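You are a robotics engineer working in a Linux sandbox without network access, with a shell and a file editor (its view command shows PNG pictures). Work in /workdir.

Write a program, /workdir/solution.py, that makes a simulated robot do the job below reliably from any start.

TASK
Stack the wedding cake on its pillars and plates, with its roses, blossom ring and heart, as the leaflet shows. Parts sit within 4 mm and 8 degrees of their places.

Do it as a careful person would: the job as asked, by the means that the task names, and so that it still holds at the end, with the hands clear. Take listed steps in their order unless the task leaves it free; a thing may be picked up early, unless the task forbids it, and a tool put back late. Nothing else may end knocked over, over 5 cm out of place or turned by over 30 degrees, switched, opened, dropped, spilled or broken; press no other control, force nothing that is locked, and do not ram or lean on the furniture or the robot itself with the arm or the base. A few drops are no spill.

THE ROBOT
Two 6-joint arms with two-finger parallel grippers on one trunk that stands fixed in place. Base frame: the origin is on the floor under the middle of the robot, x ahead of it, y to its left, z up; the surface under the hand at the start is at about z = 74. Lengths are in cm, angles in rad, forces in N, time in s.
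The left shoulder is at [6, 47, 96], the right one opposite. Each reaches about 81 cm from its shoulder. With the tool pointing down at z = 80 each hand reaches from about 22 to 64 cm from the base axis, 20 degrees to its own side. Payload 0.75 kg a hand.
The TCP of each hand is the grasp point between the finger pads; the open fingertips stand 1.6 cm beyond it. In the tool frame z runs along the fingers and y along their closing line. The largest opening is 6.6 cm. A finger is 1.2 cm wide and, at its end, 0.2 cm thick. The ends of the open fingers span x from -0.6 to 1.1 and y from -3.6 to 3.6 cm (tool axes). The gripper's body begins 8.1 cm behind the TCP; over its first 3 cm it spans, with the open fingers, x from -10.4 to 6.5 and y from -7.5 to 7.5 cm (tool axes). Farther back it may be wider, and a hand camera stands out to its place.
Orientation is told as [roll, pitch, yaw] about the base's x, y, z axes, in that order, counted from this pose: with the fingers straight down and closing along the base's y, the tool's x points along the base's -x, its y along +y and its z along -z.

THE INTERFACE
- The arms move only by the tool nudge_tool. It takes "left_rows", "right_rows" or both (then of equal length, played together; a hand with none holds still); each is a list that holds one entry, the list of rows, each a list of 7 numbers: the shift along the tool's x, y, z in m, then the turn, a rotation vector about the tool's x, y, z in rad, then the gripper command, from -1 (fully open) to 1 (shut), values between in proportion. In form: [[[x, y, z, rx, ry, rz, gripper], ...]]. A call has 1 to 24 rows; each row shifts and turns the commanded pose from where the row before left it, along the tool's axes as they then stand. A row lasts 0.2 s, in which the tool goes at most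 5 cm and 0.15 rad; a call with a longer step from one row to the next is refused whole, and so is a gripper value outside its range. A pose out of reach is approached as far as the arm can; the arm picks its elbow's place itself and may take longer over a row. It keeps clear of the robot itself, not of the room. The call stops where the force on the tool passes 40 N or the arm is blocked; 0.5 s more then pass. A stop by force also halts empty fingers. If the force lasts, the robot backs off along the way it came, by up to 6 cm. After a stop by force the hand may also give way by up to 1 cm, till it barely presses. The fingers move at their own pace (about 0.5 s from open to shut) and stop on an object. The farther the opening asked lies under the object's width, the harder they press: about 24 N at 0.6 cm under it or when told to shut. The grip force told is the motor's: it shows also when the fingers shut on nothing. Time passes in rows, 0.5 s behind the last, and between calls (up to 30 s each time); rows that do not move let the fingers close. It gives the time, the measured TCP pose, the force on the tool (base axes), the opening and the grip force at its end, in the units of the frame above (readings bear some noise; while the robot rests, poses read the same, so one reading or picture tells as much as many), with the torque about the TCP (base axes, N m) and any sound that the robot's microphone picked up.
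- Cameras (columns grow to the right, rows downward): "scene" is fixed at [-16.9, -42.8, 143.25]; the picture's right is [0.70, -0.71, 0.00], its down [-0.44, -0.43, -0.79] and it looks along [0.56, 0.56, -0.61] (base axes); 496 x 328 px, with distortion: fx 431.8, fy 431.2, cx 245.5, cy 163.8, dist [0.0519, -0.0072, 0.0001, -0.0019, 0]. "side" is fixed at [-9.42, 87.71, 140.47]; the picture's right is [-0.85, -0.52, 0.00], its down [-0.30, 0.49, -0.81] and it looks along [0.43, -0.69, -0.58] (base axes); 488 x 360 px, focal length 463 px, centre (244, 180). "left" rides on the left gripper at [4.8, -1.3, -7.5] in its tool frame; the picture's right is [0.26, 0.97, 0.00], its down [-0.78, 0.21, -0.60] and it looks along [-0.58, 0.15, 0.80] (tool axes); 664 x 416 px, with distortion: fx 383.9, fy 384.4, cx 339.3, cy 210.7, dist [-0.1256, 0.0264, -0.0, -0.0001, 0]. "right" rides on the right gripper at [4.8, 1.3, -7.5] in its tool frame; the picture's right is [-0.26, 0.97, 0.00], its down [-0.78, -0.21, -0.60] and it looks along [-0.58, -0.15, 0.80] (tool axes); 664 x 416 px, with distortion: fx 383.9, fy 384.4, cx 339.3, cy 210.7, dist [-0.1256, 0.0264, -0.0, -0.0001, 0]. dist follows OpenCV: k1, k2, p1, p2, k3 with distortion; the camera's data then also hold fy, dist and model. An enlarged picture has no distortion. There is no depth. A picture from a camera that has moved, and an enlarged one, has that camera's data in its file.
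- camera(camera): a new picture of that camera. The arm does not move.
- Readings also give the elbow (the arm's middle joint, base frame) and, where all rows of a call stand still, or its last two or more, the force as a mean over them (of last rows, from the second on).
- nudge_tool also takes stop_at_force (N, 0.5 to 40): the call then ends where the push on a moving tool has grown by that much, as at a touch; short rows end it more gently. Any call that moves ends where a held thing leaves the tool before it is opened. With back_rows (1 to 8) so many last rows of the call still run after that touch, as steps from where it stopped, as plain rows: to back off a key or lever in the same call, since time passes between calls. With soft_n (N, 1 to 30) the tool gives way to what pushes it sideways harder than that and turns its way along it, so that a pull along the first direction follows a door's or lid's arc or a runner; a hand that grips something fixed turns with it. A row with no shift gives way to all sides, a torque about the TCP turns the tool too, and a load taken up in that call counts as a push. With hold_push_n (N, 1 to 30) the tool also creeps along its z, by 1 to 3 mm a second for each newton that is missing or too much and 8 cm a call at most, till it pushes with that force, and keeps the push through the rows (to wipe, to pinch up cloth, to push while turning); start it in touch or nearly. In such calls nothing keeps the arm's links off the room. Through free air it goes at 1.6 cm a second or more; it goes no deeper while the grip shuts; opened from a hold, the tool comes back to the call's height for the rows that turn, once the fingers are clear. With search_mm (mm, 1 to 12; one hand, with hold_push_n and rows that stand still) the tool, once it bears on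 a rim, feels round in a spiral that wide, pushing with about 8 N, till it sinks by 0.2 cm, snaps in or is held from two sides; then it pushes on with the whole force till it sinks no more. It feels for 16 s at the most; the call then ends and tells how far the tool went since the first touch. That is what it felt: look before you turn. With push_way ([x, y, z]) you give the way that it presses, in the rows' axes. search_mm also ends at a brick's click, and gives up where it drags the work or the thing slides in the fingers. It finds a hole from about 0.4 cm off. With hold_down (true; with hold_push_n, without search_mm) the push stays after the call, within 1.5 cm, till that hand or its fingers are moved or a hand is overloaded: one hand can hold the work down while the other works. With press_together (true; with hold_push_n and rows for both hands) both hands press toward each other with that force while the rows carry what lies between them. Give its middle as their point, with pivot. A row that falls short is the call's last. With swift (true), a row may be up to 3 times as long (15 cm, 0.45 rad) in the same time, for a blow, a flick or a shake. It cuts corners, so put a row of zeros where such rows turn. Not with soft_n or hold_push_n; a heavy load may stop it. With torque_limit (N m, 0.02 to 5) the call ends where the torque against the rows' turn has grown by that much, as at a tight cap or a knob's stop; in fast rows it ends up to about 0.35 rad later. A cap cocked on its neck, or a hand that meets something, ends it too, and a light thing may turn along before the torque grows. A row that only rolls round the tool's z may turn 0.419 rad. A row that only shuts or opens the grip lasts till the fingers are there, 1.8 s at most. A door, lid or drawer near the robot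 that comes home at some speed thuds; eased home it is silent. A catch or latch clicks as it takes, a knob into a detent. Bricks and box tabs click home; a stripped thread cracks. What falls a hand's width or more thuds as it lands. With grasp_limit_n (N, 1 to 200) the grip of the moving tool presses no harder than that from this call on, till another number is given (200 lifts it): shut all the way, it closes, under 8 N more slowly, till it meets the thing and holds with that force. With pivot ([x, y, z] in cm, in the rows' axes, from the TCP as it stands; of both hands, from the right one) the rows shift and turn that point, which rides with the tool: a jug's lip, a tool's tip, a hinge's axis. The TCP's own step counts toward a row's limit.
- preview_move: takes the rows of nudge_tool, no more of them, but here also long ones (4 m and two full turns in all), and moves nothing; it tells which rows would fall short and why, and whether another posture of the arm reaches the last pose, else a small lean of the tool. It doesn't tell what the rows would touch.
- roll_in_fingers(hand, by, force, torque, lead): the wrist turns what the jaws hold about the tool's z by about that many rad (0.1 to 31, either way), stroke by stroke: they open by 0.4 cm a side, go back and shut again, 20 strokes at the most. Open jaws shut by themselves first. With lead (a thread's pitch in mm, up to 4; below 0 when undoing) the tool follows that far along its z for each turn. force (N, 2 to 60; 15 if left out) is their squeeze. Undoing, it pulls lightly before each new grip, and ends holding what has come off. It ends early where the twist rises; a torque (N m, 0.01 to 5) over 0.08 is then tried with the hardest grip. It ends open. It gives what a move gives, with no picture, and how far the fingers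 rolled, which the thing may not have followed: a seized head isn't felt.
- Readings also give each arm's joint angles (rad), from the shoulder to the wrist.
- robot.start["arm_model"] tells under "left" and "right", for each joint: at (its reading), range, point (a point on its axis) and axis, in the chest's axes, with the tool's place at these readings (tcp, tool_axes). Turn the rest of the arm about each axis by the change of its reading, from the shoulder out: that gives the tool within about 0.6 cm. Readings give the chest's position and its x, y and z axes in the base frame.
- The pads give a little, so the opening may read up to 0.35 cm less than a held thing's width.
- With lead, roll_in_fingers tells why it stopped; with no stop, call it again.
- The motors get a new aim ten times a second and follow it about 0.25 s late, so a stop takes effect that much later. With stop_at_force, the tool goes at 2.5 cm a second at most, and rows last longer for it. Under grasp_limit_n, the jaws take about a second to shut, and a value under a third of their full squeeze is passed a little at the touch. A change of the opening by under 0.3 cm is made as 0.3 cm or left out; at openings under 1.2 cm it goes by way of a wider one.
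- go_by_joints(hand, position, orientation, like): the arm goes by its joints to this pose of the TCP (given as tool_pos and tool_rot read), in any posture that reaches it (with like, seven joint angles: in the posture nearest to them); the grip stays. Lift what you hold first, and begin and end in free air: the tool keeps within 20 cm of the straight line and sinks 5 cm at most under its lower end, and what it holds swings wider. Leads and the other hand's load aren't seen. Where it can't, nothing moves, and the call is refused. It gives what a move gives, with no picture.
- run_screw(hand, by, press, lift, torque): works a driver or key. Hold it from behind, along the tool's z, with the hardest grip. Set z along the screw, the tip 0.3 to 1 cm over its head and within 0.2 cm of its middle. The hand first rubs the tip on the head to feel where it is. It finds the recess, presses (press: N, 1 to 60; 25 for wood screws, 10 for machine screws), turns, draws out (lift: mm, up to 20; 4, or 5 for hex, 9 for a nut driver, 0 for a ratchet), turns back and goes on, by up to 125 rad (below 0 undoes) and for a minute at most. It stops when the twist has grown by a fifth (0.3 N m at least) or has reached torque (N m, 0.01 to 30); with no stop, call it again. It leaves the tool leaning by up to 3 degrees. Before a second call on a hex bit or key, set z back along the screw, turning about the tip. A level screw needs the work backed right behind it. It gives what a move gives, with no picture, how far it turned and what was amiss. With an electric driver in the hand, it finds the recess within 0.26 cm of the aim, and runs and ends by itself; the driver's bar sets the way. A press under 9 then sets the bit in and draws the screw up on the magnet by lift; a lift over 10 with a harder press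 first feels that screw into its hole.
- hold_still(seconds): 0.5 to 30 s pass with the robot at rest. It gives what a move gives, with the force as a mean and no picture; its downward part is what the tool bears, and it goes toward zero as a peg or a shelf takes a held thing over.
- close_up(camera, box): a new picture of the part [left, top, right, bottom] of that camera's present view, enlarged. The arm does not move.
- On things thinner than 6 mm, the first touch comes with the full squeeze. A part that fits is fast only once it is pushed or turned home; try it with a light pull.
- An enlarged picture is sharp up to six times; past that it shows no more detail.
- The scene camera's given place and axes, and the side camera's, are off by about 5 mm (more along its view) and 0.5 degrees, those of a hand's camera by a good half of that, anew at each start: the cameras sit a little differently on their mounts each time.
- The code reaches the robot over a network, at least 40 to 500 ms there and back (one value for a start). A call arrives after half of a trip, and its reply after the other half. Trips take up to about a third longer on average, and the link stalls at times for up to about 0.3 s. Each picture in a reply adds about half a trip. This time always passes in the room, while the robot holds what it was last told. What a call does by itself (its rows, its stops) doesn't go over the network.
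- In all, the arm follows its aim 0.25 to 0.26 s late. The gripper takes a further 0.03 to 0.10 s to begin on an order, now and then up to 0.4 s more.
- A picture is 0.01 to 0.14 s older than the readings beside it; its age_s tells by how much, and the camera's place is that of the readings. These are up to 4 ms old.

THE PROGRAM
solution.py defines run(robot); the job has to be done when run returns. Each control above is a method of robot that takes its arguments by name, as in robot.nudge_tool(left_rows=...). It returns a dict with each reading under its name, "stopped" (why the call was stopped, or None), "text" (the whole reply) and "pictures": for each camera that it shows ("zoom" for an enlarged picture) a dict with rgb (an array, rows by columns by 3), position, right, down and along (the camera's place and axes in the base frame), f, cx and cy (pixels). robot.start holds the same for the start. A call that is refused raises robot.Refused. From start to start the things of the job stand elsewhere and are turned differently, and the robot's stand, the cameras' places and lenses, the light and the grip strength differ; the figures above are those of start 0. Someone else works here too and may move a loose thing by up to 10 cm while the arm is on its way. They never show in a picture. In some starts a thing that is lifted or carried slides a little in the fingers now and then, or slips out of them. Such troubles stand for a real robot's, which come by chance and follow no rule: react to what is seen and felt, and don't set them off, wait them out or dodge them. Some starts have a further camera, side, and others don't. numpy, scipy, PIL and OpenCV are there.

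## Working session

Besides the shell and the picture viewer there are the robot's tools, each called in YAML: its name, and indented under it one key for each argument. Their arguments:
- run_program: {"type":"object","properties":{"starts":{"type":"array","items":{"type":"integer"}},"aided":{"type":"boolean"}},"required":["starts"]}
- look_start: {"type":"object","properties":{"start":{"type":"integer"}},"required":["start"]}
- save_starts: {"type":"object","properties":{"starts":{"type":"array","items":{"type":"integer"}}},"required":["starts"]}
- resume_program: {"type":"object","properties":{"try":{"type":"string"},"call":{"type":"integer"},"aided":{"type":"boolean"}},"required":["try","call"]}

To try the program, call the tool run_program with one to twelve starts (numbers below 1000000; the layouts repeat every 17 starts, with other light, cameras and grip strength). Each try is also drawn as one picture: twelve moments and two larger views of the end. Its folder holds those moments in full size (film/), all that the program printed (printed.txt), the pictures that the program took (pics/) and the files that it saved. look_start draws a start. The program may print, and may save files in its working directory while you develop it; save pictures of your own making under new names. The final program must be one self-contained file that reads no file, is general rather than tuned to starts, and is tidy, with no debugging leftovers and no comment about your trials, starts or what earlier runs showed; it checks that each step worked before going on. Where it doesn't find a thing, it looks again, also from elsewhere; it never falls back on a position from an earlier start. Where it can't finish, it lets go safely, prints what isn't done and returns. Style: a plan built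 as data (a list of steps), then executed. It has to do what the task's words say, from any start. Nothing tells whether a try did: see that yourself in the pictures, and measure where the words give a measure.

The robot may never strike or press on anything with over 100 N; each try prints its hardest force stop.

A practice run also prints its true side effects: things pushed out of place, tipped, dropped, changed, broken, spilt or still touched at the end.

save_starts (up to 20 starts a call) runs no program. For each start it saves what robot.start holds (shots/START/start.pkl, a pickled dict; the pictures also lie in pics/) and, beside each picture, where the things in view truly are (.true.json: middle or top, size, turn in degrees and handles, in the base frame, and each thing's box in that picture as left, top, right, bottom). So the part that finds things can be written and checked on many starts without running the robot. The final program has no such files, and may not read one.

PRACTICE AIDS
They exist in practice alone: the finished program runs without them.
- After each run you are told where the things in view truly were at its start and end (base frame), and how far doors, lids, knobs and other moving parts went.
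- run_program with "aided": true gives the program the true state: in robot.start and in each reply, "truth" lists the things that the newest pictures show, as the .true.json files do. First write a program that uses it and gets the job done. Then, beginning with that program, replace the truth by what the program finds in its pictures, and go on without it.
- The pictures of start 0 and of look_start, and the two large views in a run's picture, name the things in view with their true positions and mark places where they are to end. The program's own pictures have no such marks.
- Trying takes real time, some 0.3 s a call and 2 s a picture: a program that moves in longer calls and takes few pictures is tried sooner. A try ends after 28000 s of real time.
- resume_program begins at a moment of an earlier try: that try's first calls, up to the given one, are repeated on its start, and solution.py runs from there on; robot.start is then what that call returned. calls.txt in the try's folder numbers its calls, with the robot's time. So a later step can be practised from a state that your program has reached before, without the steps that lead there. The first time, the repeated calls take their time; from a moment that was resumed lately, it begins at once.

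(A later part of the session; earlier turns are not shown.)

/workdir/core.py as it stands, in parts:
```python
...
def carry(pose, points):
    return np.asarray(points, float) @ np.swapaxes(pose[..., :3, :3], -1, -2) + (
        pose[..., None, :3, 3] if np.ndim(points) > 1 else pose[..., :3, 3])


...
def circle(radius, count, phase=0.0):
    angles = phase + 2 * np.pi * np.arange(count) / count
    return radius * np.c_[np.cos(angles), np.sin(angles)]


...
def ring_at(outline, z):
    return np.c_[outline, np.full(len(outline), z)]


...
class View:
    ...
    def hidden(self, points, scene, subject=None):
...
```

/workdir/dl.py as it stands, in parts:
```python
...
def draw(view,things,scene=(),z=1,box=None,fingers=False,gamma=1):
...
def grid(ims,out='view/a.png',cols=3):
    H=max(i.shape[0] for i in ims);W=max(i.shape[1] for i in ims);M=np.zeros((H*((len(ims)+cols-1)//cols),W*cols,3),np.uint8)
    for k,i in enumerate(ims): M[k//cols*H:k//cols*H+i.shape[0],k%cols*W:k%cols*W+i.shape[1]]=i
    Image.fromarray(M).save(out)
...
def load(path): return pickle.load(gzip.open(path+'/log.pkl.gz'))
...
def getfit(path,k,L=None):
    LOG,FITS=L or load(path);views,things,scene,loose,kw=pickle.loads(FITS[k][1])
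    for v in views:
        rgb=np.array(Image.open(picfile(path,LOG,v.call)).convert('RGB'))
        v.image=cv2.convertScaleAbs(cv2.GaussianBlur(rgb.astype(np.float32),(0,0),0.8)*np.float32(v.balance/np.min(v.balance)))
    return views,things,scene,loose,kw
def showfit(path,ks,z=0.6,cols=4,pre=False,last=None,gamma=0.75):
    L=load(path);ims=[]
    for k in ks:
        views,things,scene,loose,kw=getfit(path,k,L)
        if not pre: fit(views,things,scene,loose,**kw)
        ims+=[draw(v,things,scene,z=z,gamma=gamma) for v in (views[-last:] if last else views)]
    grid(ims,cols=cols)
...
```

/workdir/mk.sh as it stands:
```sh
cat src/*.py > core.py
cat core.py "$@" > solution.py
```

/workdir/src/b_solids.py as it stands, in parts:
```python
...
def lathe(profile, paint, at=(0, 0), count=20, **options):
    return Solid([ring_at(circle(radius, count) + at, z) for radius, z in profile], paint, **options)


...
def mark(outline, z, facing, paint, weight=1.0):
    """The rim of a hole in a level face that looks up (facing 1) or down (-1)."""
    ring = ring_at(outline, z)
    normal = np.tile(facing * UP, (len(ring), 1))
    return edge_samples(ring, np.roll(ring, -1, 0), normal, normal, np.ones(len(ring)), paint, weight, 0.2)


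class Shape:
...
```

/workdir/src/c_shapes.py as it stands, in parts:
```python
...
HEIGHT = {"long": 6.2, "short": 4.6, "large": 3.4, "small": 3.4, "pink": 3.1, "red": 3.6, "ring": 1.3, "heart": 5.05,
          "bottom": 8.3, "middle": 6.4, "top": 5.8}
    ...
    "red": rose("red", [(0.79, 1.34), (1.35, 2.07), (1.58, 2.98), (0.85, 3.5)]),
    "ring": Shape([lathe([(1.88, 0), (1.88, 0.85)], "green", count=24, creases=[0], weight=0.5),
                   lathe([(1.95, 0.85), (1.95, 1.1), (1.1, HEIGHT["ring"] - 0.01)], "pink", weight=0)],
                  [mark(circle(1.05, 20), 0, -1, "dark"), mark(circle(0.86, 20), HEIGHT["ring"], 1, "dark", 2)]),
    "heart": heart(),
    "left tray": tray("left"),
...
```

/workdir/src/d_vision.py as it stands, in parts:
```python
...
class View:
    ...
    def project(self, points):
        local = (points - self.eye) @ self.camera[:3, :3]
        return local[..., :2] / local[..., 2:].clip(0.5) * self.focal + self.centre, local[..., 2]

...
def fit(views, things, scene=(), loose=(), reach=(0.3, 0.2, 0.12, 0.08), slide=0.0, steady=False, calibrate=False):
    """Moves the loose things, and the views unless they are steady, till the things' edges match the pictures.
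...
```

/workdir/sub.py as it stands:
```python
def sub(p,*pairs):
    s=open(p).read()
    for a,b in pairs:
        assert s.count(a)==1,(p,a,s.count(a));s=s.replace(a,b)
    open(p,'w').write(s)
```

```bash
cd /workdir; awk '$1>=735 && $1<=890' runs/019_start7/notes.txt | grep -v "glide" | cut -c1-210 | head -120
```

```text
745    fit#130 3 sma 0.56/9 top 0.65/31 rin 0.63/17 moved [-0.07  0.19 -0.4  -0.32  0.36 -0.3 ] slack [-0.13 -0.28  0.68  0.12  0.03 -0.02]
745    fit#131 3 sma 0.57/9 top 0.66/31 rin 0.63/17 moved [ 0.09 -0.02 -0.08  0.04  0.18 -0.37] slack [ 0.07 -0.26  0.68  0.13  0.06 -0.02]
745   regain 0.63 slid [-0.05  0.15 -0.5 ] [-0.4   0.49 -1.12]
748      settle 3 [-0.44 -0.47 -1.38]
750    fit#132 3 sma 0.57/9 top 0.65/31 rin 0.65/22 moved [-0.27  0.16  0.17 -0.21 -0.63  0.3 ] slack [ 0.06 -0.17  0.83  0.16  0.04 -0.02]
750    observe 0.65 [-0.64 -0.05 22.96  0.71  0.06  0.  ]
753    fit#133 2 sma 0.42/3 top 0.53/9 rin 0.67/21 moved [ 0.1  -0.11  0.24  0.68  0.88 -0.12] slack [-0.15  0.39  0.68  0.12  0.13 -0.02]
753    observe 0.67 [-0.42 -0.73 17.76 -0.96 -1.   -0.  ]
754   JAM
764    fit#134 3 sma 0.58/9 top 0.68/31 rin 0.63/17 moved [ 0.4  -0.13 -0.78 -0.13 -0.11  0.09] slack [ 0.49  0.51  0.66  0.05  0.25 -0.02]
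764    fit#135 3 sma 0.57/9 top 0.67/32 rin 0.63/17 moved [-0.04  0.05  0.1  -0.04  0.04  0.16] slack [ 0.09  0.56  0.76  0.1   0.19 -0.02]
764   regain 0.63 slid [ 0.38 -0.12 -0.73] [-0.29 -0.2   0.24]
765      settle 1 [ 0.53 -0.11  0.8 ]
767    fit#136 3 sma 0.58/9 top 0.65/31 rin 0.66/23 moved [-0.46  0.07  0.47  0.03 -0.88 -0.03] slack [ 0.03  0.8   0.87  0.13  0.19 -0.02]
767    observe 0.66 [ 0.41  0.63 24.97  0.77  0.3  -0.  ]
770    fit#137 2 top 0.53/9 rin 0.66/21 moved [-0.53 -0.02  0.84  0.86 -0.5  -0.26] slack [ 0.18  1.25  1.24  0.1   0.22 -0.02]
770    observe 0.66 [ 0.45  1.79 17.85  0.5  -1.06  0.  ]
771   JAM
781    fit#138 3 sma 0.54/9 top 0.67/31 rin 0.65/18 moved [ 0.18  0.06 -0.2  -0.12  0.14 -0.05] slack [ 0.93  0.48  1.73  0.05  0.21 -0.02]
781    fit#139 3 sma 0.54/9 top 0.66/32 rin 0.66/17 moved [-0.02  0.03  0.1   0.    0.09  0.05] slack [ 0.84  0.41  1.64  0.02  0.17 -0.02]
781   regain 0.66 slid [ 0.13  0.07 -0.16] [-0.32  0.1  -0.2 ]
782      settle 1 [-0.01 -0.25  1.07]
784    fit#140 3 sma 0.57/9 top 0.65/31 rin 0.73/16 moved [-0.15  0.13  0.17 -0.57 -0.11  0.17] slack [ 0.68  0.63  1.81  0.02  0.25 -0.02]
784    observe 0.73 [-0.28 -0.09 25.6   0.23  0.89  0.  ]
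787    fit#141 2 top 0.51/9 rin 0.68/21 moved [-0.53 -0.13  0.6   0.96 -1.04 -0.28] slack [ 0.45  0.9   1.84  0.03  0.27 -0.01]
787    observe 0.68 [-0.55  1.28 18.32  0.49 -0.58  0.  ]
788   JAM
798    fit#142 3 sma 0.53/9 top 0.67/31 rin 0.66/18 moved [ 0.17 -0.02 -0.26 -0.25  0.1  -0.28] slack [ 1.11  0.28  2.72  0.28  0.43 -0.01]
798    fit#143 3 sma 0.54/9 top 0.67/32 rin 0.66/18 moved [ 0.12 -0.02 -0.11 -0.    0.26 -0.54] slack [ 0.87  0.39  2.52  0.28  0.43 -0.01]
798   regain 0.66 slid [ 0.22 -0.1  -0.41] [-0.26  0.28 -1.22]
799      settle 1 [-0.03  0.47 -0.15]
801    fit#144 3 sma 0.56/9 top 0.66/31 rin 0.69/23 moved [-0.41 -0.16  0.26  1.23 -1.14 -0.31] slack [ 0.83  0.35  3.12  0.32  0.42 -0.01]
801    observe 0.69 [ 0.18  0.94 24.77  1.06 -1.06  0.  ]
804    fit#145 2 sma 0.39/3 top 0.56/9 rin 0.70/21 moved [-0.17  0.17  0.55 -0.45  0.53 -0.44] slack [ 0.64  0.89  3.    0.31  0.48 -0.01]
804    observe 0.70 [-0.27  2.36 18.97 -0.24 -1.13 -0.  ]
805   JAM
805 TROUBLE a part of the blossom ring would not go into its seat ['execute', 'advance', 'place']
805 SET DOWN
809      settle 2 [-1.41  0.28  1.73]
812 TROUBLE a part (ring) is not where it should be [26.   28.93 74.99]  ['execute', 'recover', 'set_down']
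833    fit#146 7 bot 0.44/81 lef 0.89/122 rig 0.55/6 moved [ 0.  0.  0. -0.  0.  0.] slack [-0.44  1.2   0.69  0.07  0.23 -0.11]
833 FOUND [('pink', array([33.93, 12.33, 80.55]), 1), ('ring', array([25.65, 29.05, 74.8 ]), 4)] missing []
833 PICK ring left [25.65 29.05 74.8 ] lean 4 tilt 0  spot 0 gap 1.6
837    fit#147 1 rin 0.92/10 moved [ 1.89  0.5  -0.92 -1.84  2.38 -0.05] slack [-0.17 -0.04  1.33  0.01 -0.01  0.  ]
840      settle 3 [-0.23  0.49 -0.71]
842   shut 3.7
852    fit#148 3 sma 0.63/15 top 0.59/35 rin 0.64/17 moved [-0.09  0.4  -0.09 -0.74  0.19 -0.53] slack [0.49 0.19 0.91 0.35 0.09 0.01]
852    fit#149 3 sma 0.63/15 top 0.60/38 rin 0.64/17 moved [-0.12  0.06  0.16 -0.14 -0.21 -0.17] slack [ 0.1   0.17  1.07  0.39 -0.04  0.  ]
852   regain 0.64 slid [-0.16  0.4   0.04] [-1.24  0.22 -0.73]
854      settle 2 [ 0.49  0.16 -0.27]
856    fit#150 3 sma 0.63/15 top 0.61/31 rin 0.64/19 moved [-0.5  -0.24  0.54  2.17 -0.86 -0.35] slack [ 0.23  0.41  0.99  0.42 -0.08  0.  ]
856    observe 0.64 [ 1.06  0.85 23.41  0.72 -2.42  0.  ]
858      settle 2 [-0.47 -0.23 -1.19]
860    fit#151 3 sma 0.62/15 top 0.60/31 rin 0.65/19 moved [-0.31 -0.06  0.35  0.59 -0.59 -0.28] slack [ 0.06  0.25  1.33  0.38 -0.04  0.  ]
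860    observe 0.65 [-0.49 -0.11 23.3   0.69 -0.69  0.  ]
863    fit#152 2 sma 0.59/9 top 0.46/14 rin 0.68/17 moved [ 0.89  0.22 -0.87 -1.95  1.82 -0.37] slack [ 0.94 -1.17  0.82  0.38  0.04  0.01]
863    observe 0.68 [ 0.57 -2.51 17.76 -1.63  1.01 -0.  ]
864   JAM
874    fit#153 3 sma 0.57/9 top 0.66/30 rin 0.68/23 moved [ 0.4  -0.2  -0.67  0.42  0.44 -0.57] slack [0.07 0.88 0.91 0.27 0.06 0.01]
874    fit#154 3 sma 0.58/9 top 0.66/31 rin 0.61/17 moved [ 0.1  -0.01 -0.04  0.06  0.29 -0.29] slack [ 0.28  0.15  1.14  0.34 -0.01  0.01]
874   regain 0.61 slid [ 0.4  -0.11 -0.7 ] [ 0.45  0.74 -1.34]
877      settle 3 [0.64 0.33 0.36]
879    fit#155 3 sma 0.59/9 top 0.65/27 rin 0.66/26 moved [-0.31  0.15  0.4  -0.2  -0.37 -0.42] slack [ 0.73 -0.5   0.86  0.33 -0.01  0.01]
879    observe 0.66 [ 1.76  0.14 23.74  0.19  0.24 -0.  ]
880      settle 1 [-0.18  0.36 -0.46]
882    fit#156 3 sma 0.60/9 top 0.67/26 rin 0.68/26 moved [-0.1   0.02  0.19 -0.01 -0.1  -0.19] slack [ 1.21 -0.99  0.92  0.33  0.01  0.01]
882    observe 0.68 [ 0.1  -0.33 23.97  0.05  0.15 -0.  ]
885    fit#157 2 sma 0.57/8 top 0.46/12 rin 0.71/20 moved [ 0.15  0.26 -0.28 -1.5  -0.04 -0.2 ] slack [ 1.45 -0.48  0.04  0.34  0.06  0.01]
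885    observe 0.71 [ 0.71  0.95 11.04  0.05  1.69  0.  ]
888    fit#158 2 sma 0.68/8 top 0.59/21 rin 0.55/11 moved [-1.25  0.43 -2.23 -2.   -0.15  0.17] slack [ 0.2   0.02 -1.62  0.36  0.06  0.01]
888    observe 0.55 [-1.23  2.54  1.56  0.41  3.68  0.  ]
```

```bash
cd /workdir; python -c "
from dl import *
showfit('runs/019_start7',[132,133,137,156,157],z=0.75,cols=3)
"
```

```text
(no output)
```

View /workdir/view/a.png

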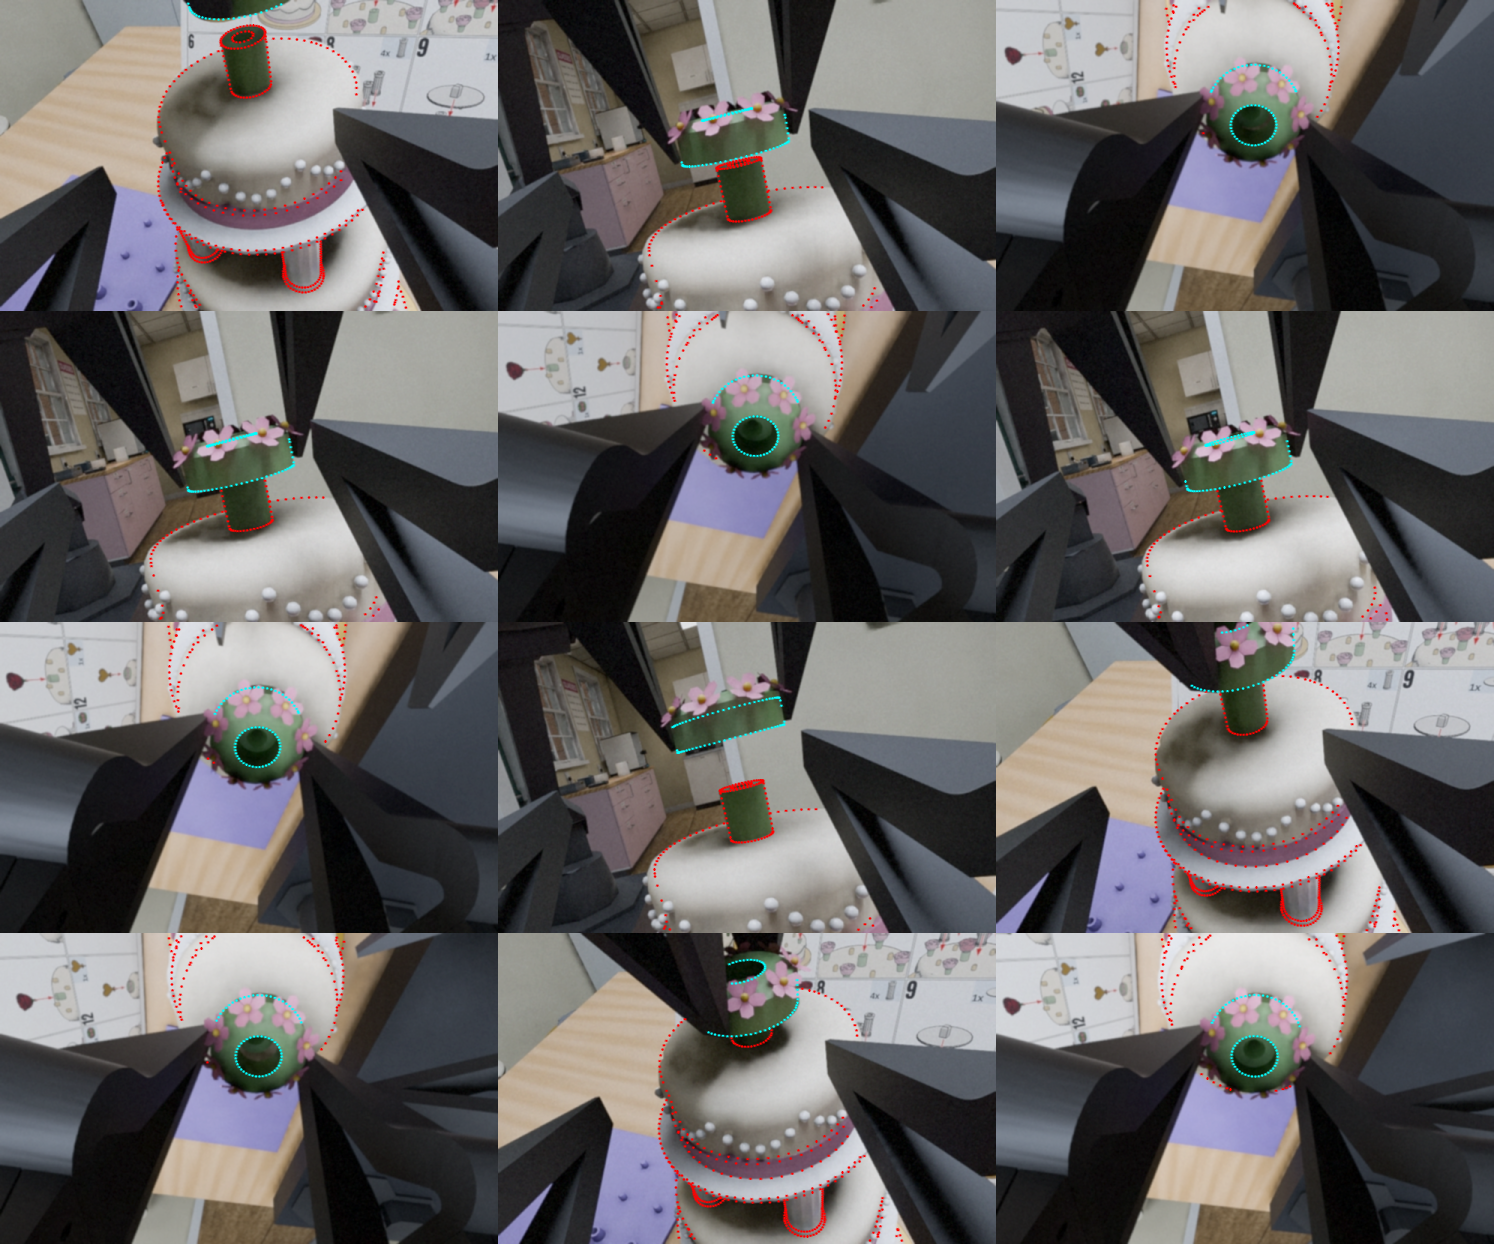

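```bash
cd /workdir; cat > t30.py <<'E'
from dl import *
path=sys.argv[1];L=load(path);ims=[]
for k in map(int,sys.argv[2:]):
    views,things,scene,loose,kw=getfit(path,k,L);fit(views,things,scene,loose,**kw)
    ring=things[-1];top=[t for t in things if t.kind=='top'][0]
    for v in views[-2:]:
        c=carry(top.pose,np.array([0,0,5.9]))
        px,d=v.project(c[None]);px=px[0];r=2.3*v.f/d[0] if hasattr(v,'f') else 70
        box=(px[0]-r,px[1]-r,px[0]+r,px[1]+r);z=290/(2*r)
        im=draw(v,[],scene,z=z,box=box,gamma=0.5)
        x0,y0=max(int(box[0]),0),max(int(box[1]),0)
        for rad,col in((0.38,(255,0,0)),(0.79,(255,0,0))):
            P,_=v.project(carry(top.pose,ring_at(circle(rad,24),5.8)))
            for p in P: cv2.circle(im,tuple(np.round(((p-[x0,y0]+0.5)*z-0.5)*16).astype(int).tolist()),10,col,-1,cv2.LINE_AA,4)
        ims.append(im)
grid(ims[0::2]+ims[1::2],cols=len(ims)//2)
E
python t30.py runs/019_start7 132 133 137 145 152; grep -n "class View" -A48 src/d_vision.py | head -90
```

```text
108:class View:
109-    """An undistorted picture of a hand's camera."""
110-
111-    def __init__(self, hand, picture, postures, balance):
112-        self.hand, self.postures, self.balance = hand, postures, balance
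113-        soft = cv2.GaussianBlur(picture["rgb"].astype(np.float32), (0, 0), 0.8)
114-        self.image = cv2.convertScaleAbs(soft * np.float32(balance / np.min(balance)))
115-        self.focal, self.centre = picture["f"], np.array([picture["cx"], picture["cy"]]) - 0.5
116-        self.size = np.array(self.image.shape[1::-1])
117-        self.grippers = [finger for name, posture in postures.items() for finger in fingers_of(name, posture.opening)]
118-        self.grippers.append(Thing("hand", frame(), OTHER[hand]))
119-        self.refresh()
120-
121-    def refresh(self):
122-        self.tools = {hand: posture.tool() for hand, posture in self.postures.items()}
123-        self.camera = self.tools[self.hand] @ self.postures[self.hand].calibration.mount()
124-        self.eye = self.camera[:3, 3]
125-
126-    def pose_of(self, thing):
127-        return self.tools[thing.holder] @ thing.pose if thing.holder else thing.pose
128-
129-    def project(self, points):
130-        local = (points - self.eye) @ self.camera[:3, :3]
131-        return local[..., :2] / local[..., 2:].clip(0.5) * self.focal + self.centre, local[..., 2]
132-
133-    def rays(self, pixels):
134-        flat = (np.asarray(pixels, float) - self.centre) / self.focal
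135-        return unit(np.concatenate([flat, np.ones_like(flat[..., :1])], -1) @ self.camera[:3, :3].T)
136-
137-    def inside(self, pixels, depth, border=3):
138-        return (depth > 2) & (pixels > border).all(-1) & (pixels < self.size - 1 - border).all(-1)
139-
140-    def hidden(self, points, scene, subject=None):
141-        hidden = np.zeros(len(points), bool)
142-        bodies = [*self.grippers, *scene]
143-        poses = np.array([self.pose_of(body) for body in bodies])
144-        towards = np.array([carry(pose, body.shape.centre) for pose, body in zip(poses, bodies)]) - self.eye
145-        along = unit(points - self.eye) @ towards.T
146-        radii = np.array([body.shape.radius for body in bodies]) + 0.1
147-        for index in np.flatnonzero(((towards ** 2).sum(1) - along.clip(0) ** 2 < radii ** 2).any(0)):
148-            body, back, rest = bodies[index], inverse(poses[index]), np.flatnonzero(~hidden)
149-            margin = 0.08 if index < len(self.grippers) and body is not subject else -0.025
150-            hidden[rest] = body.shape.hides(carry(back, self.eye), carry(back, points[rest]), margin)
151-        return hidden
152-
153-    def open_pixels(self, shrink):
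154-        """A mask, smaller than the picture, of where it looks down on the table past the grippers."""
155-        width, rows = self.size // 6
156-        pixels = (np.dstack(np.meshgrid(np.arange(width), np.arange(rows))) + 0.5) * self.size / [width, rows] - 0.5
```

View /workdir/view/a.png

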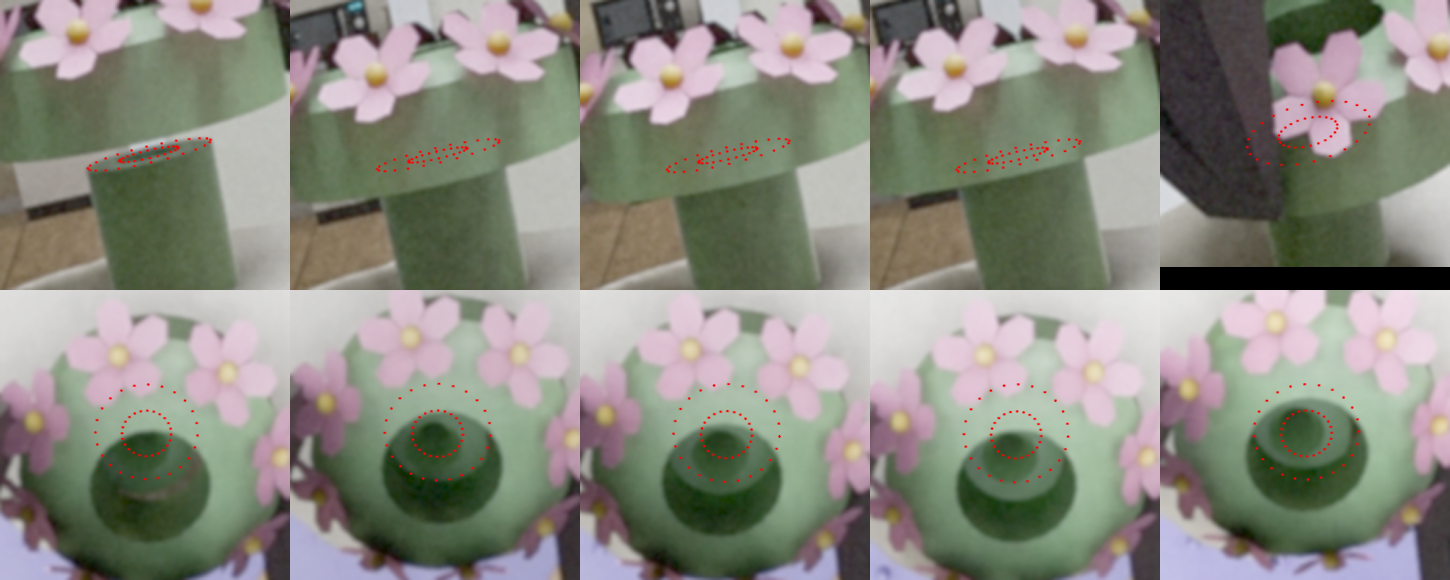

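```bash
cd /workdir; cat src/b_solids.py; sed -n 1,107p src/d_vision.py; for f in runs/01[89]_start*/notes.txt; do awk '/PICK/{k=$3} /JAM/{print k}' $f; done | sort | uniq -c
```

```text
# ---------------------------------------------------------------- solid models

PAINTS = ("white", "green", "gold", "pink", "red", "purple", "dark")
PAINT_RANGES = np.float32([  # hue, its half range, least and most tint
    (0, 180, 0, 0.4), (-114, 20, 0.3, 9), (-62, 12, 0.5, 9), (23, 14, 0.45, 1.3), (10, 10, 0.8, 9), (83, 10, 0.5, 9),
    (0, 180, 0, 9)])


class Solid:
    """A convex body lofted through rings of points, which run anticlockwise and upward."""

    def __init__(self, rings, paint, weight=1.0, creases=None, step=0.2):
        rings = np.asarray(rings, float)
        self.rings, self.paint, self.weight = rings, paint, weight
        ahead = np.roll(rings, -1, 1)
        sides = unit(cross(ahead[1:] - rings[:-1], rings[1:] - ahead[:-1]))
        caps = unit(cross(rings[[0, -1]], ahead[[0, -1]]).sum(1)) * [[-1], [1]]
        count = rings.shape[1]
        levels = np.concatenate([np.tile(caps[0], (1, count, 1)), sides, np.tile(caps[1], (1, count, 1))])
        corners = rings.reshape(-1, 3)
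        self.normals = np.vstack([sides.reshape(-1, 3), caps])
        self.offsets = (corners @ self.normals.T).max(0)
        self.centre, self.half = (corners.min(0) + corners.max(0)) / 2, np.ptp(corners, axis=0) / 2
        self.radius = np.linalg.norm(corners - self.centre, axis=1).max()
        start, end, one, two = (np.concatenate([a.reshape(-1, 3), b.reshape(-1, 3)]) for a, b in (
            (rings, rings[:-1]), (ahead, rings[1:]), (levels[:-1], np.roll(sides, 1, 1)), (levels[1:], sides)))
        sharp = (one * two).sum(1) < 0.6
        if creases is not None:
            sharp[:len(corners)] = np.repeat([ring in creases for ring in range(len(rings))], count)
        self.edges = edge_samples(start, end, one, two, sharp, paint, weight, step)

    def hides(self, eye, points, margin):
        """Whether the solid, grown by the margin, lies between the eye and each point."""
        at_eye = self.normals @ eye - self.offsets - margin
        slope = (points - eye) @ self.normals.T
        meet = -at_eye / np.where(abs(slope) < 1e-9, 1e-9, slope)
        entering = slope < -1e-9
        return np.where(entering, meet, 0).max(1).clip(0) < np.where(entering, 1, meet).min(1).clip(None, 1)


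def edge_samples(start, end, one, two, sharp, paint, weight, step):
    """Rows of: point, direction, the two faces' normals, sharpness, paint and weight."""
    length = np.linalg.norm(end - start, axis=1)
    counts = np.ceil(length / step - 0.13).clip(1).astype(int)
    edge = np.repeat(np.arange(len(start)), counts)
    share = (np.arange(len(edge)) - (np.cumsum(counts) - counts)[edge] + 0.5) / counts[edge]
    return np.c_[start[edge] + share[:, None] * (end - start)[edge], unit(end - start)[edge], one[edge], two[edge],
                 sharp[edge], np.full(len(edge), PAINTS.index(paint)), weight * (length / counts)[edge].clip(0, 0.4)]


def ring_at(outline, z):
    return np.c_[outline, np.full(len(outline), z)]


def lathe(profile, paint, at=(0, 0), count=20, **options):
    return Solid([ring_at(circle(radius, count) + at, z) for radius, z in profile], paint, **options)


def oblong(x0, x1, y0, y1):
    return np.array([[x0, y0], [x1, y0], [x1, y1], [x0, y1]], float)


def block(x0, x1, y0, y1, z0, z1, paint, **options):
    return Solid([ring_at(oblong(x0, x1, y0, y1), z) for z in (z0, z1)], paint, **options)


def mark(outline, z, facing, paint, weight=1.0):
    """The rim of a hole in a level face that looks up (facing 1) or down (-1)."""
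    ring = ring_at(outline, z)
    normal = np.tile(facing * UP, (len(ring), 1))
    return edge_samples(ring, np.roll(ring, -1, 0), normal, normal, np.ones(len(ring)), paint, weight, 0.2)


class Shape:
    def __init__(self, solids, marks=()):
        self.solids = solids
        edges = np.vstack([solid.edges for solid in solids] + list(marks))
        self.edges = edges[edges[:, 14] > 0]
        self.centres = np.array([solid.centre for solid in solids])
        self.radii = np.array([solid.radius for solid in solids])
        self.corners = np.vstack([solid.rings.reshape(-1, 3) for solid in solids])
        self.centre = (self.corners.min(0) + self.corners.max(0)) / 2
        self.radius = np.linalg.norm(self.corners - self.centre, axis=1).max()
        self.skin = edges[np.unique(np.round(edges[:, :3] / (0.3 + 0.12 * self.radius)), axis=0, return_index=True)[1], :3]

    def distance(self, points, far):
        """How far the points are from the surface, at the least, and counted no farther than far."""
        gaps = np.full(len(points), far, np.float32)
        for solid in self.solids:
            near = np.flatnonzero((abs(points - solid.centre) < solid.half + far).all(1))
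            if len(near):
                gaps[near] = np.minimum(gaps[near], (points[near] @ solid.normals.T - solid.offsets).max(1))
        return gaps

    def hides(self, eye, points, margin):
        rays, towards = points - eye, self.centres - eye
        lengths = np.linalg.norm(rays, axis=1)[:, None]
        along = rays @ towards.T / lengths
        grown = self.radii + abs(margin)
        close = ((towards ** 2).sum(1) - along ** 2 < grown ** 2) & (along - grown < lengths) & (along > -grown)
        hidden = np.zeros(len(points), bool)
        for index in np.flatnonzero(close.any(0)):
            some = np.flatnonzero(close[:, index] & ~hidden)
            hidden[some] = self.solids[index].hides(eye, points[some], margin)
        return hidden


# ---------------------------------------------------------------- pictures and model fitting

def ramp(value, zero, one):
    return np.clip((value - zero) / (one - zero), 0, 1)


def hue_and_tint(colours):
    """Hue in degrees (red 0, blue 90) and its strength, with the camera's tone curve undone."""
    light = np.log((colours + np.float32(14)) / (np.float32(272) - colours))
    redness, blueness = light[..., 0] - light[..., 1], light[..., 2] - light[..., 1]
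    return np.degrees(np.arctan2(blueness, redness)), np.hypot(redness, blueness)


def paint_match(colours, paints):
    """How well each row of colours suits that row's paint, from 0 to 1."""
    hue, tint = hue_and_tint(colours)
    middle, width, least, most = PAINT_RANGES[paints].T.reshape(4, -1, *[1] * (hue.ndim - 1))
    return ramp(abs(hue - middle), width + 10, width) * ramp(tint, least / 2 - 0.01, least) * ramp(tint, 2 * most, most)


def edge_scale(brightness):
    """The step in brightness that counts as full contrast."""
    return (brightness + 25) * (300 - brightness) / 210


def spread(shift, turn):
    """The information matrix of a pose known to within these shifts and turns."""
    return np.diag(np.r_[np.broadcast_to(shift, 3), np.broadcast_to(turn, 3)] ** -2.0)


class Thing:
    """A body and what is believed about its pose; a held one's pose is in the holder's tool frame."""

    def __init__(self, kind, pose, holder=None):
        self.kind, self.shape, self.pose, self.holder = kind, SHAPES[kind], pose, holder
        self.expect(spread(0.1, 0.02))
        self.score = self.seen = self.merit = 0.0
        self.seat = None
        self.covariance = np.eye(6)

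    def expect(self, info, pose=None):
        self.mean, self.info = self.pose if pose is None else pose, info
        return self

    def error(self):
        return twist_between(self.mean, self.pose)

    def update(self, step):
        self.pose = twisted(self.pose, step)

    @property
    def place(self):
        return self.pose[:3, 3]

    @property
    def middle(self):
        return carry(self.pose, self.shape.centre)


class Slack:
    """The small error of an arm's calibration in one posture."""

    def __init__(self, shift=0.12, turn=0.003, mean=np.zeros(6)):
        self.mean, self.twist, self.info = mean, mean, spread(shift, turn)

    def error(self):
        return self.twist - self.mean

    def update(self, step):
        self.twist = self.twist + step


@dataclass
class Posture:
    """An arm's state while a picture was taken."""
    calibration: Calibration
    q: np.ndarray
    opening: float
    slack: Slack

    def tool(self):
        return twisted(self.calibration.tool(self.q), self.slack.twist)


@dataclass
class Outline:
    """Points on the visible edges of a thing in one picture."""
    points: np.ndarray
    pixels: np.ndarray
    normals: np.ndarray
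    scale: np.ndarray
    paints: np.ndarray
    weights: np.ndarray


def fingers_of(hand, opening):
    return [Thing("finger+", frame([0, opening / 2, 0]), hand), Thing("finger-", frame([0, -opening / 2, 0]), hand)]


def sample(image, pixels):
    pixels = pixels.astype(np.float32)
    flat = pixels.reshape(len(pixels), -1, 2)
    values = cv2.remap(image, flat, None, cv2.INTER_LINEAR, borderMode=cv2.BORDER_REPLICATE)
    return np.float32(values).reshape(pixels.shape[:-1] + image.shape[2:])


      2 large
      1 pink
      8 red
      5 ring
      1 short
      1 top
```

```bash
cd /workdir; sed -n 153,342p src/d_vision.py
```

```text
    def open_pixels(self, shrink):
        """A mask, smaller than the picture, of where it looks down on the table past the grippers."""
        width, rows = self.size // 6
        pixels = (np.dstack(np.meshgrid(np.arange(width), np.arange(rows))) + 0.5) * self.size / [width, rows] - 0.5
        rays = self.rays(pixels.reshape(-1, 2))
        free = (rays[:, 2] < -0.3) & ~self.hidden(self.eye + 25 * rays, [Thing("stand", frame())])
        return cv2.resize(cv2.erode(np.float32(free).reshape(rows, width), np.ones((2, 2))), tuple(self.size // shrink))

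    def blot(self, layer, pose, solid, shrink):
        """Sets a layer, smaller than the picture, to zero where this solid shows."""
        corners, depth = self.project(carry(pose, solid.rings.reshape(-1, 3)))
        if depth.max() > 2:
            hull = cv2.convexHull(np.int32(np.round(corners / shrink)))
            cv2.fillConvexPoly(layer, hull, 0)
            cv2.polylines(layer, [hull], True, 0, 2)

    def outline(self, thing, scene=()):
        pose, edges = self.pose_of(thing), thing.shape.edges
        gaze = carry(inverse(pose), self.eye) - edges[:, :3]
        one, two = (gaze * edges[:, 6:9]).sum(1) > 0, (gaze * edges[:, 9:12]).sum(1) > 0
        edges = edges[(one != two) | (one & (edges[:, 12] > 0))]
        points = carry(pose, edges[:, :3])
        pixels, depth = self.project(points)
        keep = np.flatnonzero(self.inside(pixels, depth))
        if len(keep):
            known = any(thing is body for body in [*self.grippers, *scene])
            keep = keep[~self.hidden(points[keep], scene if known else [*scene, thing], thing)]
        edges, points, pixels, scale = edges[keep], points[keep], pixels[keep], self.focal / depth[keep]
        along = (self.project(points + 0.01 * edges[:, 3:6] @ pose[:3, :3].T)[0] - pixels) / 0.01
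        outward = self.project(points + 0.01 * (edges[:, 6:9] + edges[:, 9:12]) @ pose[:3, :3].T)[0] - pixels
        normals = unit(along[:, ::-1] * [1, -1])
        normals *= np.where((normals * outward).sum(1) < 0, -1, 1)[:, None]
        weights = edges[:, 14] * (np.linalg.norm(along, axis=1) / scale).clip(0, 1)
        return Outline(points, pixels, normals, scale, edges[:, 13].astype(int), weights)

    def seek(self, line, reach, shift=0.0):
        """For each outline point: how far out the likeliest edge lies, in pixels, and how clear it is."""
        reach = np.maximum(reach * line.scale, 2.2)
        half = int(min(reach.max(), 40)) + 5
        steps = np.arange(-half, half + 1)
        across = line.normals[:, None, None] * steps[:, None, None]
        beside = (line.normals[:, ::-1] * [1, -1])[:, None, None] * np.array([-1.0, 0, 1])[:, None]
        strip = sample(self.image, (line.pixels + shift)[:, None, None] + across + beside)
        profile = strip.mean(2)
        rise = np.zeros(profile.shape[:2])
        rise[:, 1:-1] = np.linalg.norm(profile[:, 2:] - profile[:, :-2], axis=-1)
        drift = np.linalg.norm(strip[:, :, 2] - strip[:, :, 0], axis=-1)
        contrast = rise / edge_scale(ndimage.uniform_filter1d(profile.mean(-1), 5, axis=1))
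        clear = contrast ** 2 / (contrast ** 2 + 0.05 ** 2) * rise ** 2 / (rise ** 2 + 2 * drift ** 2 + 1e-6)
        clear *= 0.15 + 0.85 * paint_match(np.roll(profile, 2, 1), line.paints)
        peak = (rise > np.roll(rise, 1, 1)) & (rise >= np.roll(rise, -1, 1)) & (abs(steps) <= reach[:, None] + 1)
        merit = peak * clear * contrast ** 0.3 * np.exp(-(steps / reach[:, None]) ** 2)
        rows, best = np.arange(len(reach)), merit.argmax(1).clip(1, 2 * half - 1)
        before, at, after = (rise[rows, best + k] for k in (-1, 0, 1))
        fine = (0.5 * (before - after) / np.minimum(before - 2 * at + after, -1e-6)).clip(-0.5, 0.5)
        offset = steps[best] + fine + (line.normals * shift).sum(1)
        return offset, clear[rows, best] * peak[rows, best]

    def slide(self, line, reach):
        """The shift in pixels, within the reach in cm, that best lays an outline on the picture's edges."""
        scale = np.median(line.scale)
        shrink = max(1.0, scale / 22)
        span = int(np.ceil(reach * scale / shrink))
        spots = line.pixels / shrink
        corner = np.floor(spots.min(0)) - span - 4
        width, height = (np.ceil(spots.max(0)) + span + 5 - corner).astype(int)
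        soft = cv2.GaussianBlur(self.image, (0, 0), 0.4 * shrink) if shrink > 1.3 else self.image
        patch = sample(soft, (np.dstack(np.meshgrid(np.arange(width), np.arange(height))) + corner) * shrink)
        edges = edge_maps(patch)
        paints = {paint: 0.15 + 0.85 * paint_match(patch[None], np.array([paint]))[0] for paint in set(line.paints)}
        bins = np.round(np.arctan2(line.normals[:, 1], line.normals[:, 0]) / np.pi * 8).astype(int) % 8
        first = np.round(spots - corner).astype(int) - span
        inner = np.round(spots - corner - 2 * line.normals).astype(int) - span
        size = 2 * span + 1
        total = np.zeros((size, size), np.float32)
        for (x, y), (u, v), slot, paint, weight in zip(first, inner, bins, line.paints, line.weights):
            total += weight * edges[slot][y:y + size, x:x + size] * paints[paint][v:v + size, u:u + size]
        shifts = np.dstack(np.meshgrid(np.arange(size), np.arange(size))) - span
        total *= 1 - 0.15 * (shifts ** 2).sum(-1) / span ** 2
        return shifts.reshape(-1, 2)[total.argmax()] * shrink


def edge_maps(image):
    """How clear an edge there is at each pixel, for eight directions."""
    level = edge_scale(cv2.blur(image.mean(-1), (5, 5)))
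    gx, gy = (cv2.Sobel(image, cv2.CV_32F, *order, scale=0.25) / level[..., None] for order in ((1, 0), (0, 1)))
    xx, xy, yy = (gx * gx).sum(-1), (gx * gy).sum(-1), (gy * gy).sum(-1)
    maps = []
    for angle in np.arange(8) * np.pi / 8:
        c, s = np.float32(np.cos(angle)), np.float32(np.sin(angle))
        power = (c * c * xx + 2 * c * s * xy + s * s * yy).clip(0)
        maps.append(power / (power + 0.08 ** 2) * (power / (xx + yy + 1e-9)) ** 3)
    return maps


def fit(views, things, scene=(), loose=(), reach=(0.3, 0.2, 0.12, 0.08), slide=0.0, steady=False, calibrate=False):
    """Moves the loose things, and the views unless they are steady, till the things' edges match the pictures.

    Sets each thing's score (the share of its visible outline that was found) and covariance.
    """
    postures = [view.postures[hand] for view in views for hand in HANDS
                if hand == view.hand or any(thing.holder == hand for thing in things)]
    blocks = list(loose) + ([] if steady else [posture.slack for posture in postures])
    blocks = list(dict.fromkeys(blocks + [posture.calibration for posture in postures if calibrate]))
    ends = np.cumsum([0] + [len(item.info) for item in blocks])
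    columns = {item: np.arange(ends[k], ends[k + 1]) for k, item in enumerate(blocks)}
    prior = np.zeros((ends[-1], ends[-1]))
    for item in blocks:
        prior[np.ix_(columns[item], columns[item])] = item.info
    scene = list(dict.fromkeys([*scene, *things]))
    for stage, distance in enumerate(reach):
        terms = []
        for view in views:
            fingers = [part for part in view.grippers if calibrate and part.holder == view.hand]
            for thing in [*things, *fingers]:
                line = view.outline(thing, scene)
                if len(line.weights) < 4:
                    continue
                sliding = slide and stage == 0 and line.weights.sum() > 1.5
                offset, clear = view.seek(line, distance, view.slide(line, slide) if sliding else 0.0)
                terms.append((thing, line, offset, clear, *derivatives(view, thing, line, columns)))
        bias = np.concatenate([item.error() for item in blocks]) if blocks else np.zeros(0)
        step = np.zeros(ends[-1])
        for tolerance in (slide + distance if stage == 0 else distance) * np.array([1.0, 0.6, 0.4, 0.3]):
            normal, pull = prior.copy(), -prior @ bias
            for thing, line, offset, clear, index, slope in terms:
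                miss = (offset - slope @ step[index]) / np.maximum(tolerance * line.scale, 0.7)
                weight = line.weights * clear / (1 + miss ** 2) ** 2 / 0.4 / (0.4 ** 2 + (0.012 * line.scale) ** 2)
                normal[np.ix_(index, index)] += slope.T @ (slope * weight[:, None])
                pull[index] += slope.T @ (weight * offset)
            step = np.linalg.solve(normal, pull)
        for item in blocks:
            item.update(step[columns[item]])
        for view in views if not steady else ():
            view.refresh()
    covariance = np.linalg.inv(normal)
    for thing in things:
        found = thing.seen = 0.0
        for subject, line, offset, clear, index, slope in terms:
            if subject is thing:
                miss = (offset - slope @ step[index]) / np.maximum(0.05 * line.scale, 1.1)
                found += (line.weights * clear * np.exp(-0.5 * miss ** 2)).sum()
                thing.seen += line.weights.sum()
        thing.score = found / (thing.seen + 0.5)
        if thing in columns:
            thing.covariance = covariance[np.ix_(columns[thing], columns[thing])]


def derivatives(view, thing, line, columns):
    """Which unknowns move an outline across itself in the picture, and by how many pixels each."""
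    flat = (line.pixels - view.centre) / view.focal
    push = (np.c_[line.normals, -(line.normals * flat).sum(1)] * line.scale[:, None]) @ view.camera[:3, :3].T
    parts = {}

    def lever(origin):
        return np.c_[push, cross(line.points - origin, push)]

    def add(item, slope):
        if item in columns:
            parts[item] = parts.get(item, 0) + slope

    own = lever(view.pose_of(thing)[:3, 3])
    add(thing, own @ np.kron(np.eye(2), view.tools[thing.holder][:3, :3]) if thing.holder else own)
    for hand, sign in [(view.hand, -1)] + ([(thing.holder, 1)] if thing.holder else []):
        posture, slope = view.postures[hand], sign * lever(view.tools[hand][:3, 3])
        add(posture.slack, slope)
        if posture.calibration in columns:
            joints, seat = posture.calibration.sensitivity(posture.q)
            add(posture.calibration, slope @ (joints + seat if sign < 0 else joints))
    if not parts:
        return np.zeros(0, int), np.zeros((len(push), 0))
    return np.concatenate([columns[item] for item in parts]), np.hstack(list(parts.values()))


def fit_from(guesses, views, thing, scene, info, **options):
    """Fits a thing from each of these poses and keeps the best result, an earlier one if they are nearly alike."""
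    results = []
    for guess in guesses:
        thing.pose = guess
        fit(views, [thing], scene, [thing.expect(info)], steady=True, **options)
        results.append((thing.score * (1 if results else 1.04), thing.score, thing.pose))
    _, thing.score, thing.pose = max(results, key=lambda result: result[0])


def colour_share(views, thing, scene):
    """How much of a thing's visible outline has the thing's paint just inside it."""
    lines = [(view, view.outline(thing, scene)) for view in views]
    matches = [paint_match(sample(view.image, line.pixels - 0.28 * line.scale[:, None] * line.normals), line.paints)
               for view, line in lines if len(line.paints)]
    return np.concatenate(matches).mean() if matches else 0.0
```

```bash
cd /workdir; for f in runs/01[89]_start*/notes.txt; do awk -v f=$f '/PICK/{k=$3" "$4; t=$0} /observe/{p2=p1;p1=$0} /fit#/{ff=$2} /JAM/{if(k!~/ring/){print f,k,ff; print "    ",p2; print "    ",p1}}' $f; done | cut -c1-150
```

```text
runs/018_start10/notes.txt red right fit#41
     222    observe 0.63 [-0.51 -0.87 18.04 -0.19  0.31  0.  ]
     225    observe 0.41 [-1.3   5.16  0.09 10.1   0.73  0.  ]
runs/018_start10/notes.txt red right fit#50
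     259    observe 0.56 [-1.14 -0.52 16.85 -0.97  0.1   0.  ]
     262    observe 0.37 [ 2.47 10.34  0.88 16.36 -1.65 -0.  ]
runs/018_start5/notes.txt pink right fit#16
     143    observe 0.62 [-1.68 -0.13 15.76 -0.19  0.14  0.  ]
     146    observe 0.42 [ 3.12  3.01 -0.06  4.49 -5.91  0.  ]
runs/018_start5/notes.txt red right fit#64
     346    observe 0.55 [-0.71  0.23 19.05 -0.26 -0.44  0.  ]
     349    observe 0.40 [ 0.44 13.61  1.07 15.6   0.69 -0.  ]
runs/018_start5/notes.txt red right fit#75
     390    observe 0.57 [-0.85 -1.21 18.13  0.11 -0.06  0.  ]
     393    observe 0.43 [ 1.24 10.45  0.45 16.05  2.78 -0.  ]
runs/018_start7/notes.txt red left fit#83
     498    observe 0.57 [ 0.04 -0.29 16.03 -0.76  0.48  0.  ]
     501    observe 0.41 [ -4.46  -3.6    0.23 -10.78  10.71   0.  ]
runs/018_start7/notes.txt red left fit#89
     514    observe 0.57 [-0.47  0.72 16.78  0.44 -0.08 -0.  ]
     517    observe 0.37 [ 4.08  3.73  0.65  7.7  -8.85 -0.  ]
runs/018_start7/notes.txt red left fit#95
     530    observe 0.60 [-0.38 -0.33 17.54 -0.22  0.58 -0.  ]
     533    observe 0.37 [-3.3  -2.72 -0.56 -5.75  8.14 -0.  ]
runs/018_start7/notes.txt red left fit#101
     549    observe 0.60 [ 0.38  0.84 17.82  0.43 -0.04  0.  ]
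     552    observe 0.39 [  5.33   3.82   1.29   6.21 -11.6   -0.  ]
runs/019_start1/notes.txt large right fit#67
     376    observe 0.70 [ 0.51 -0.18 14.55  0.3  -0.14  0.22]
     379    observe 0.78 [ 0.85  0.17  4.95  0.51 -0.32  0.29]
runs/019_start10/notes.txt large right fit#70
     396    observe 0.78 [ 0.11 -0.71 12.7  -0.22 -0.17 -0.04]
     399    observe 0.75 [ 1.52  0.3   6.89  0.03 -0.58  0.07]
runs/019_start9/notes.txt short left fit#108
     567    observe 0.63 [-0.39 -0.03 13.88  0.47  0.6   0.  ]
     570    observe 0.67 [ 0.24 -1.09 11.02 -0.59  0.26 -0.  ]
runs/019_start9/notes.txt top left fit#127
     655    observe 0.60 [ 1.2  -3.46  3.64 -4.29  0.4  -0.05]
     658    observe 0.62 [ 1.   -3.96 -0.62 -5.47  0.37 -0.24]
```

```bash
cd /workdir; cat > /tmp/e.py <<'E'
from sub import sub
sub('src/b_solids.py',('''            hidden[some] = self.solids[index].hides(eye, points[some], margin)
        return hidden
''','''            hidden[some] = self.solids[index].hides(eye, points[some], margin)
        return hidden


class Hoop(Shape):
    """A shape that can be seen through along its upright bore."""

    def __init__(self, solids, marks, bore):
        super().__init__(solids, marks)
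        self.bore = bore

    def hides(self, eye, points, margin):
        rays = points - eye
        shares = (np.array([[0], [self.corners[:, 2].max()]]) - eye[2]) / np.where(abs(rays[:, 2]) < 1e-9, 1e-9, rays[:, 2])
        mouths = eye[:2] + shares.clip(0, 1)[..., None] * rays[:, :2]
        return super().hides(eye, points, margin) & (np.linalg.norm(mouths, axis=-1).max(0) > self.bore)
'''))
sub('src/c_shapes.py',('''    "ring": Shape([lathe([(1.88, 0), (1.88, 0.85)], "green", count=24, creases=[0], weight=0.5),
                   lathe([(1.95, 0.85), (1.95, 1.1), (1.1, HEIGHT["ring"] - 0.01)], "pink", weight=0)],
                  [mark(circle(1.05, 20), 0, -1, "dark"), mark(circle(0.86, 20), HEIGHT["ring"], 1, "dark", 2)]),
''','''    "ring": Hoop([lathe([(1.88, 0), (1.88, 0.85)], "green", count=24, creases=[0], weight=0.5),
                  lathe([(1.95, 0.85), (1.95, 1.1), (1.1, HEIGHT["ring"] - 0.01)], "pink", weight=0)],
                 [mark(circle(1.05, 20), 0, -1, "dark"), mark(circle(0.86, 20), HEIGHT["ring"], 1, "dark", 2)], 0.76),
'''))
E
PYTHONPATH=. python /tmp/e.py; sh mk.sh dev_job.py; python t30.py runs/019_start7 132 133 137 145 152
```

```text
(no output)
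```

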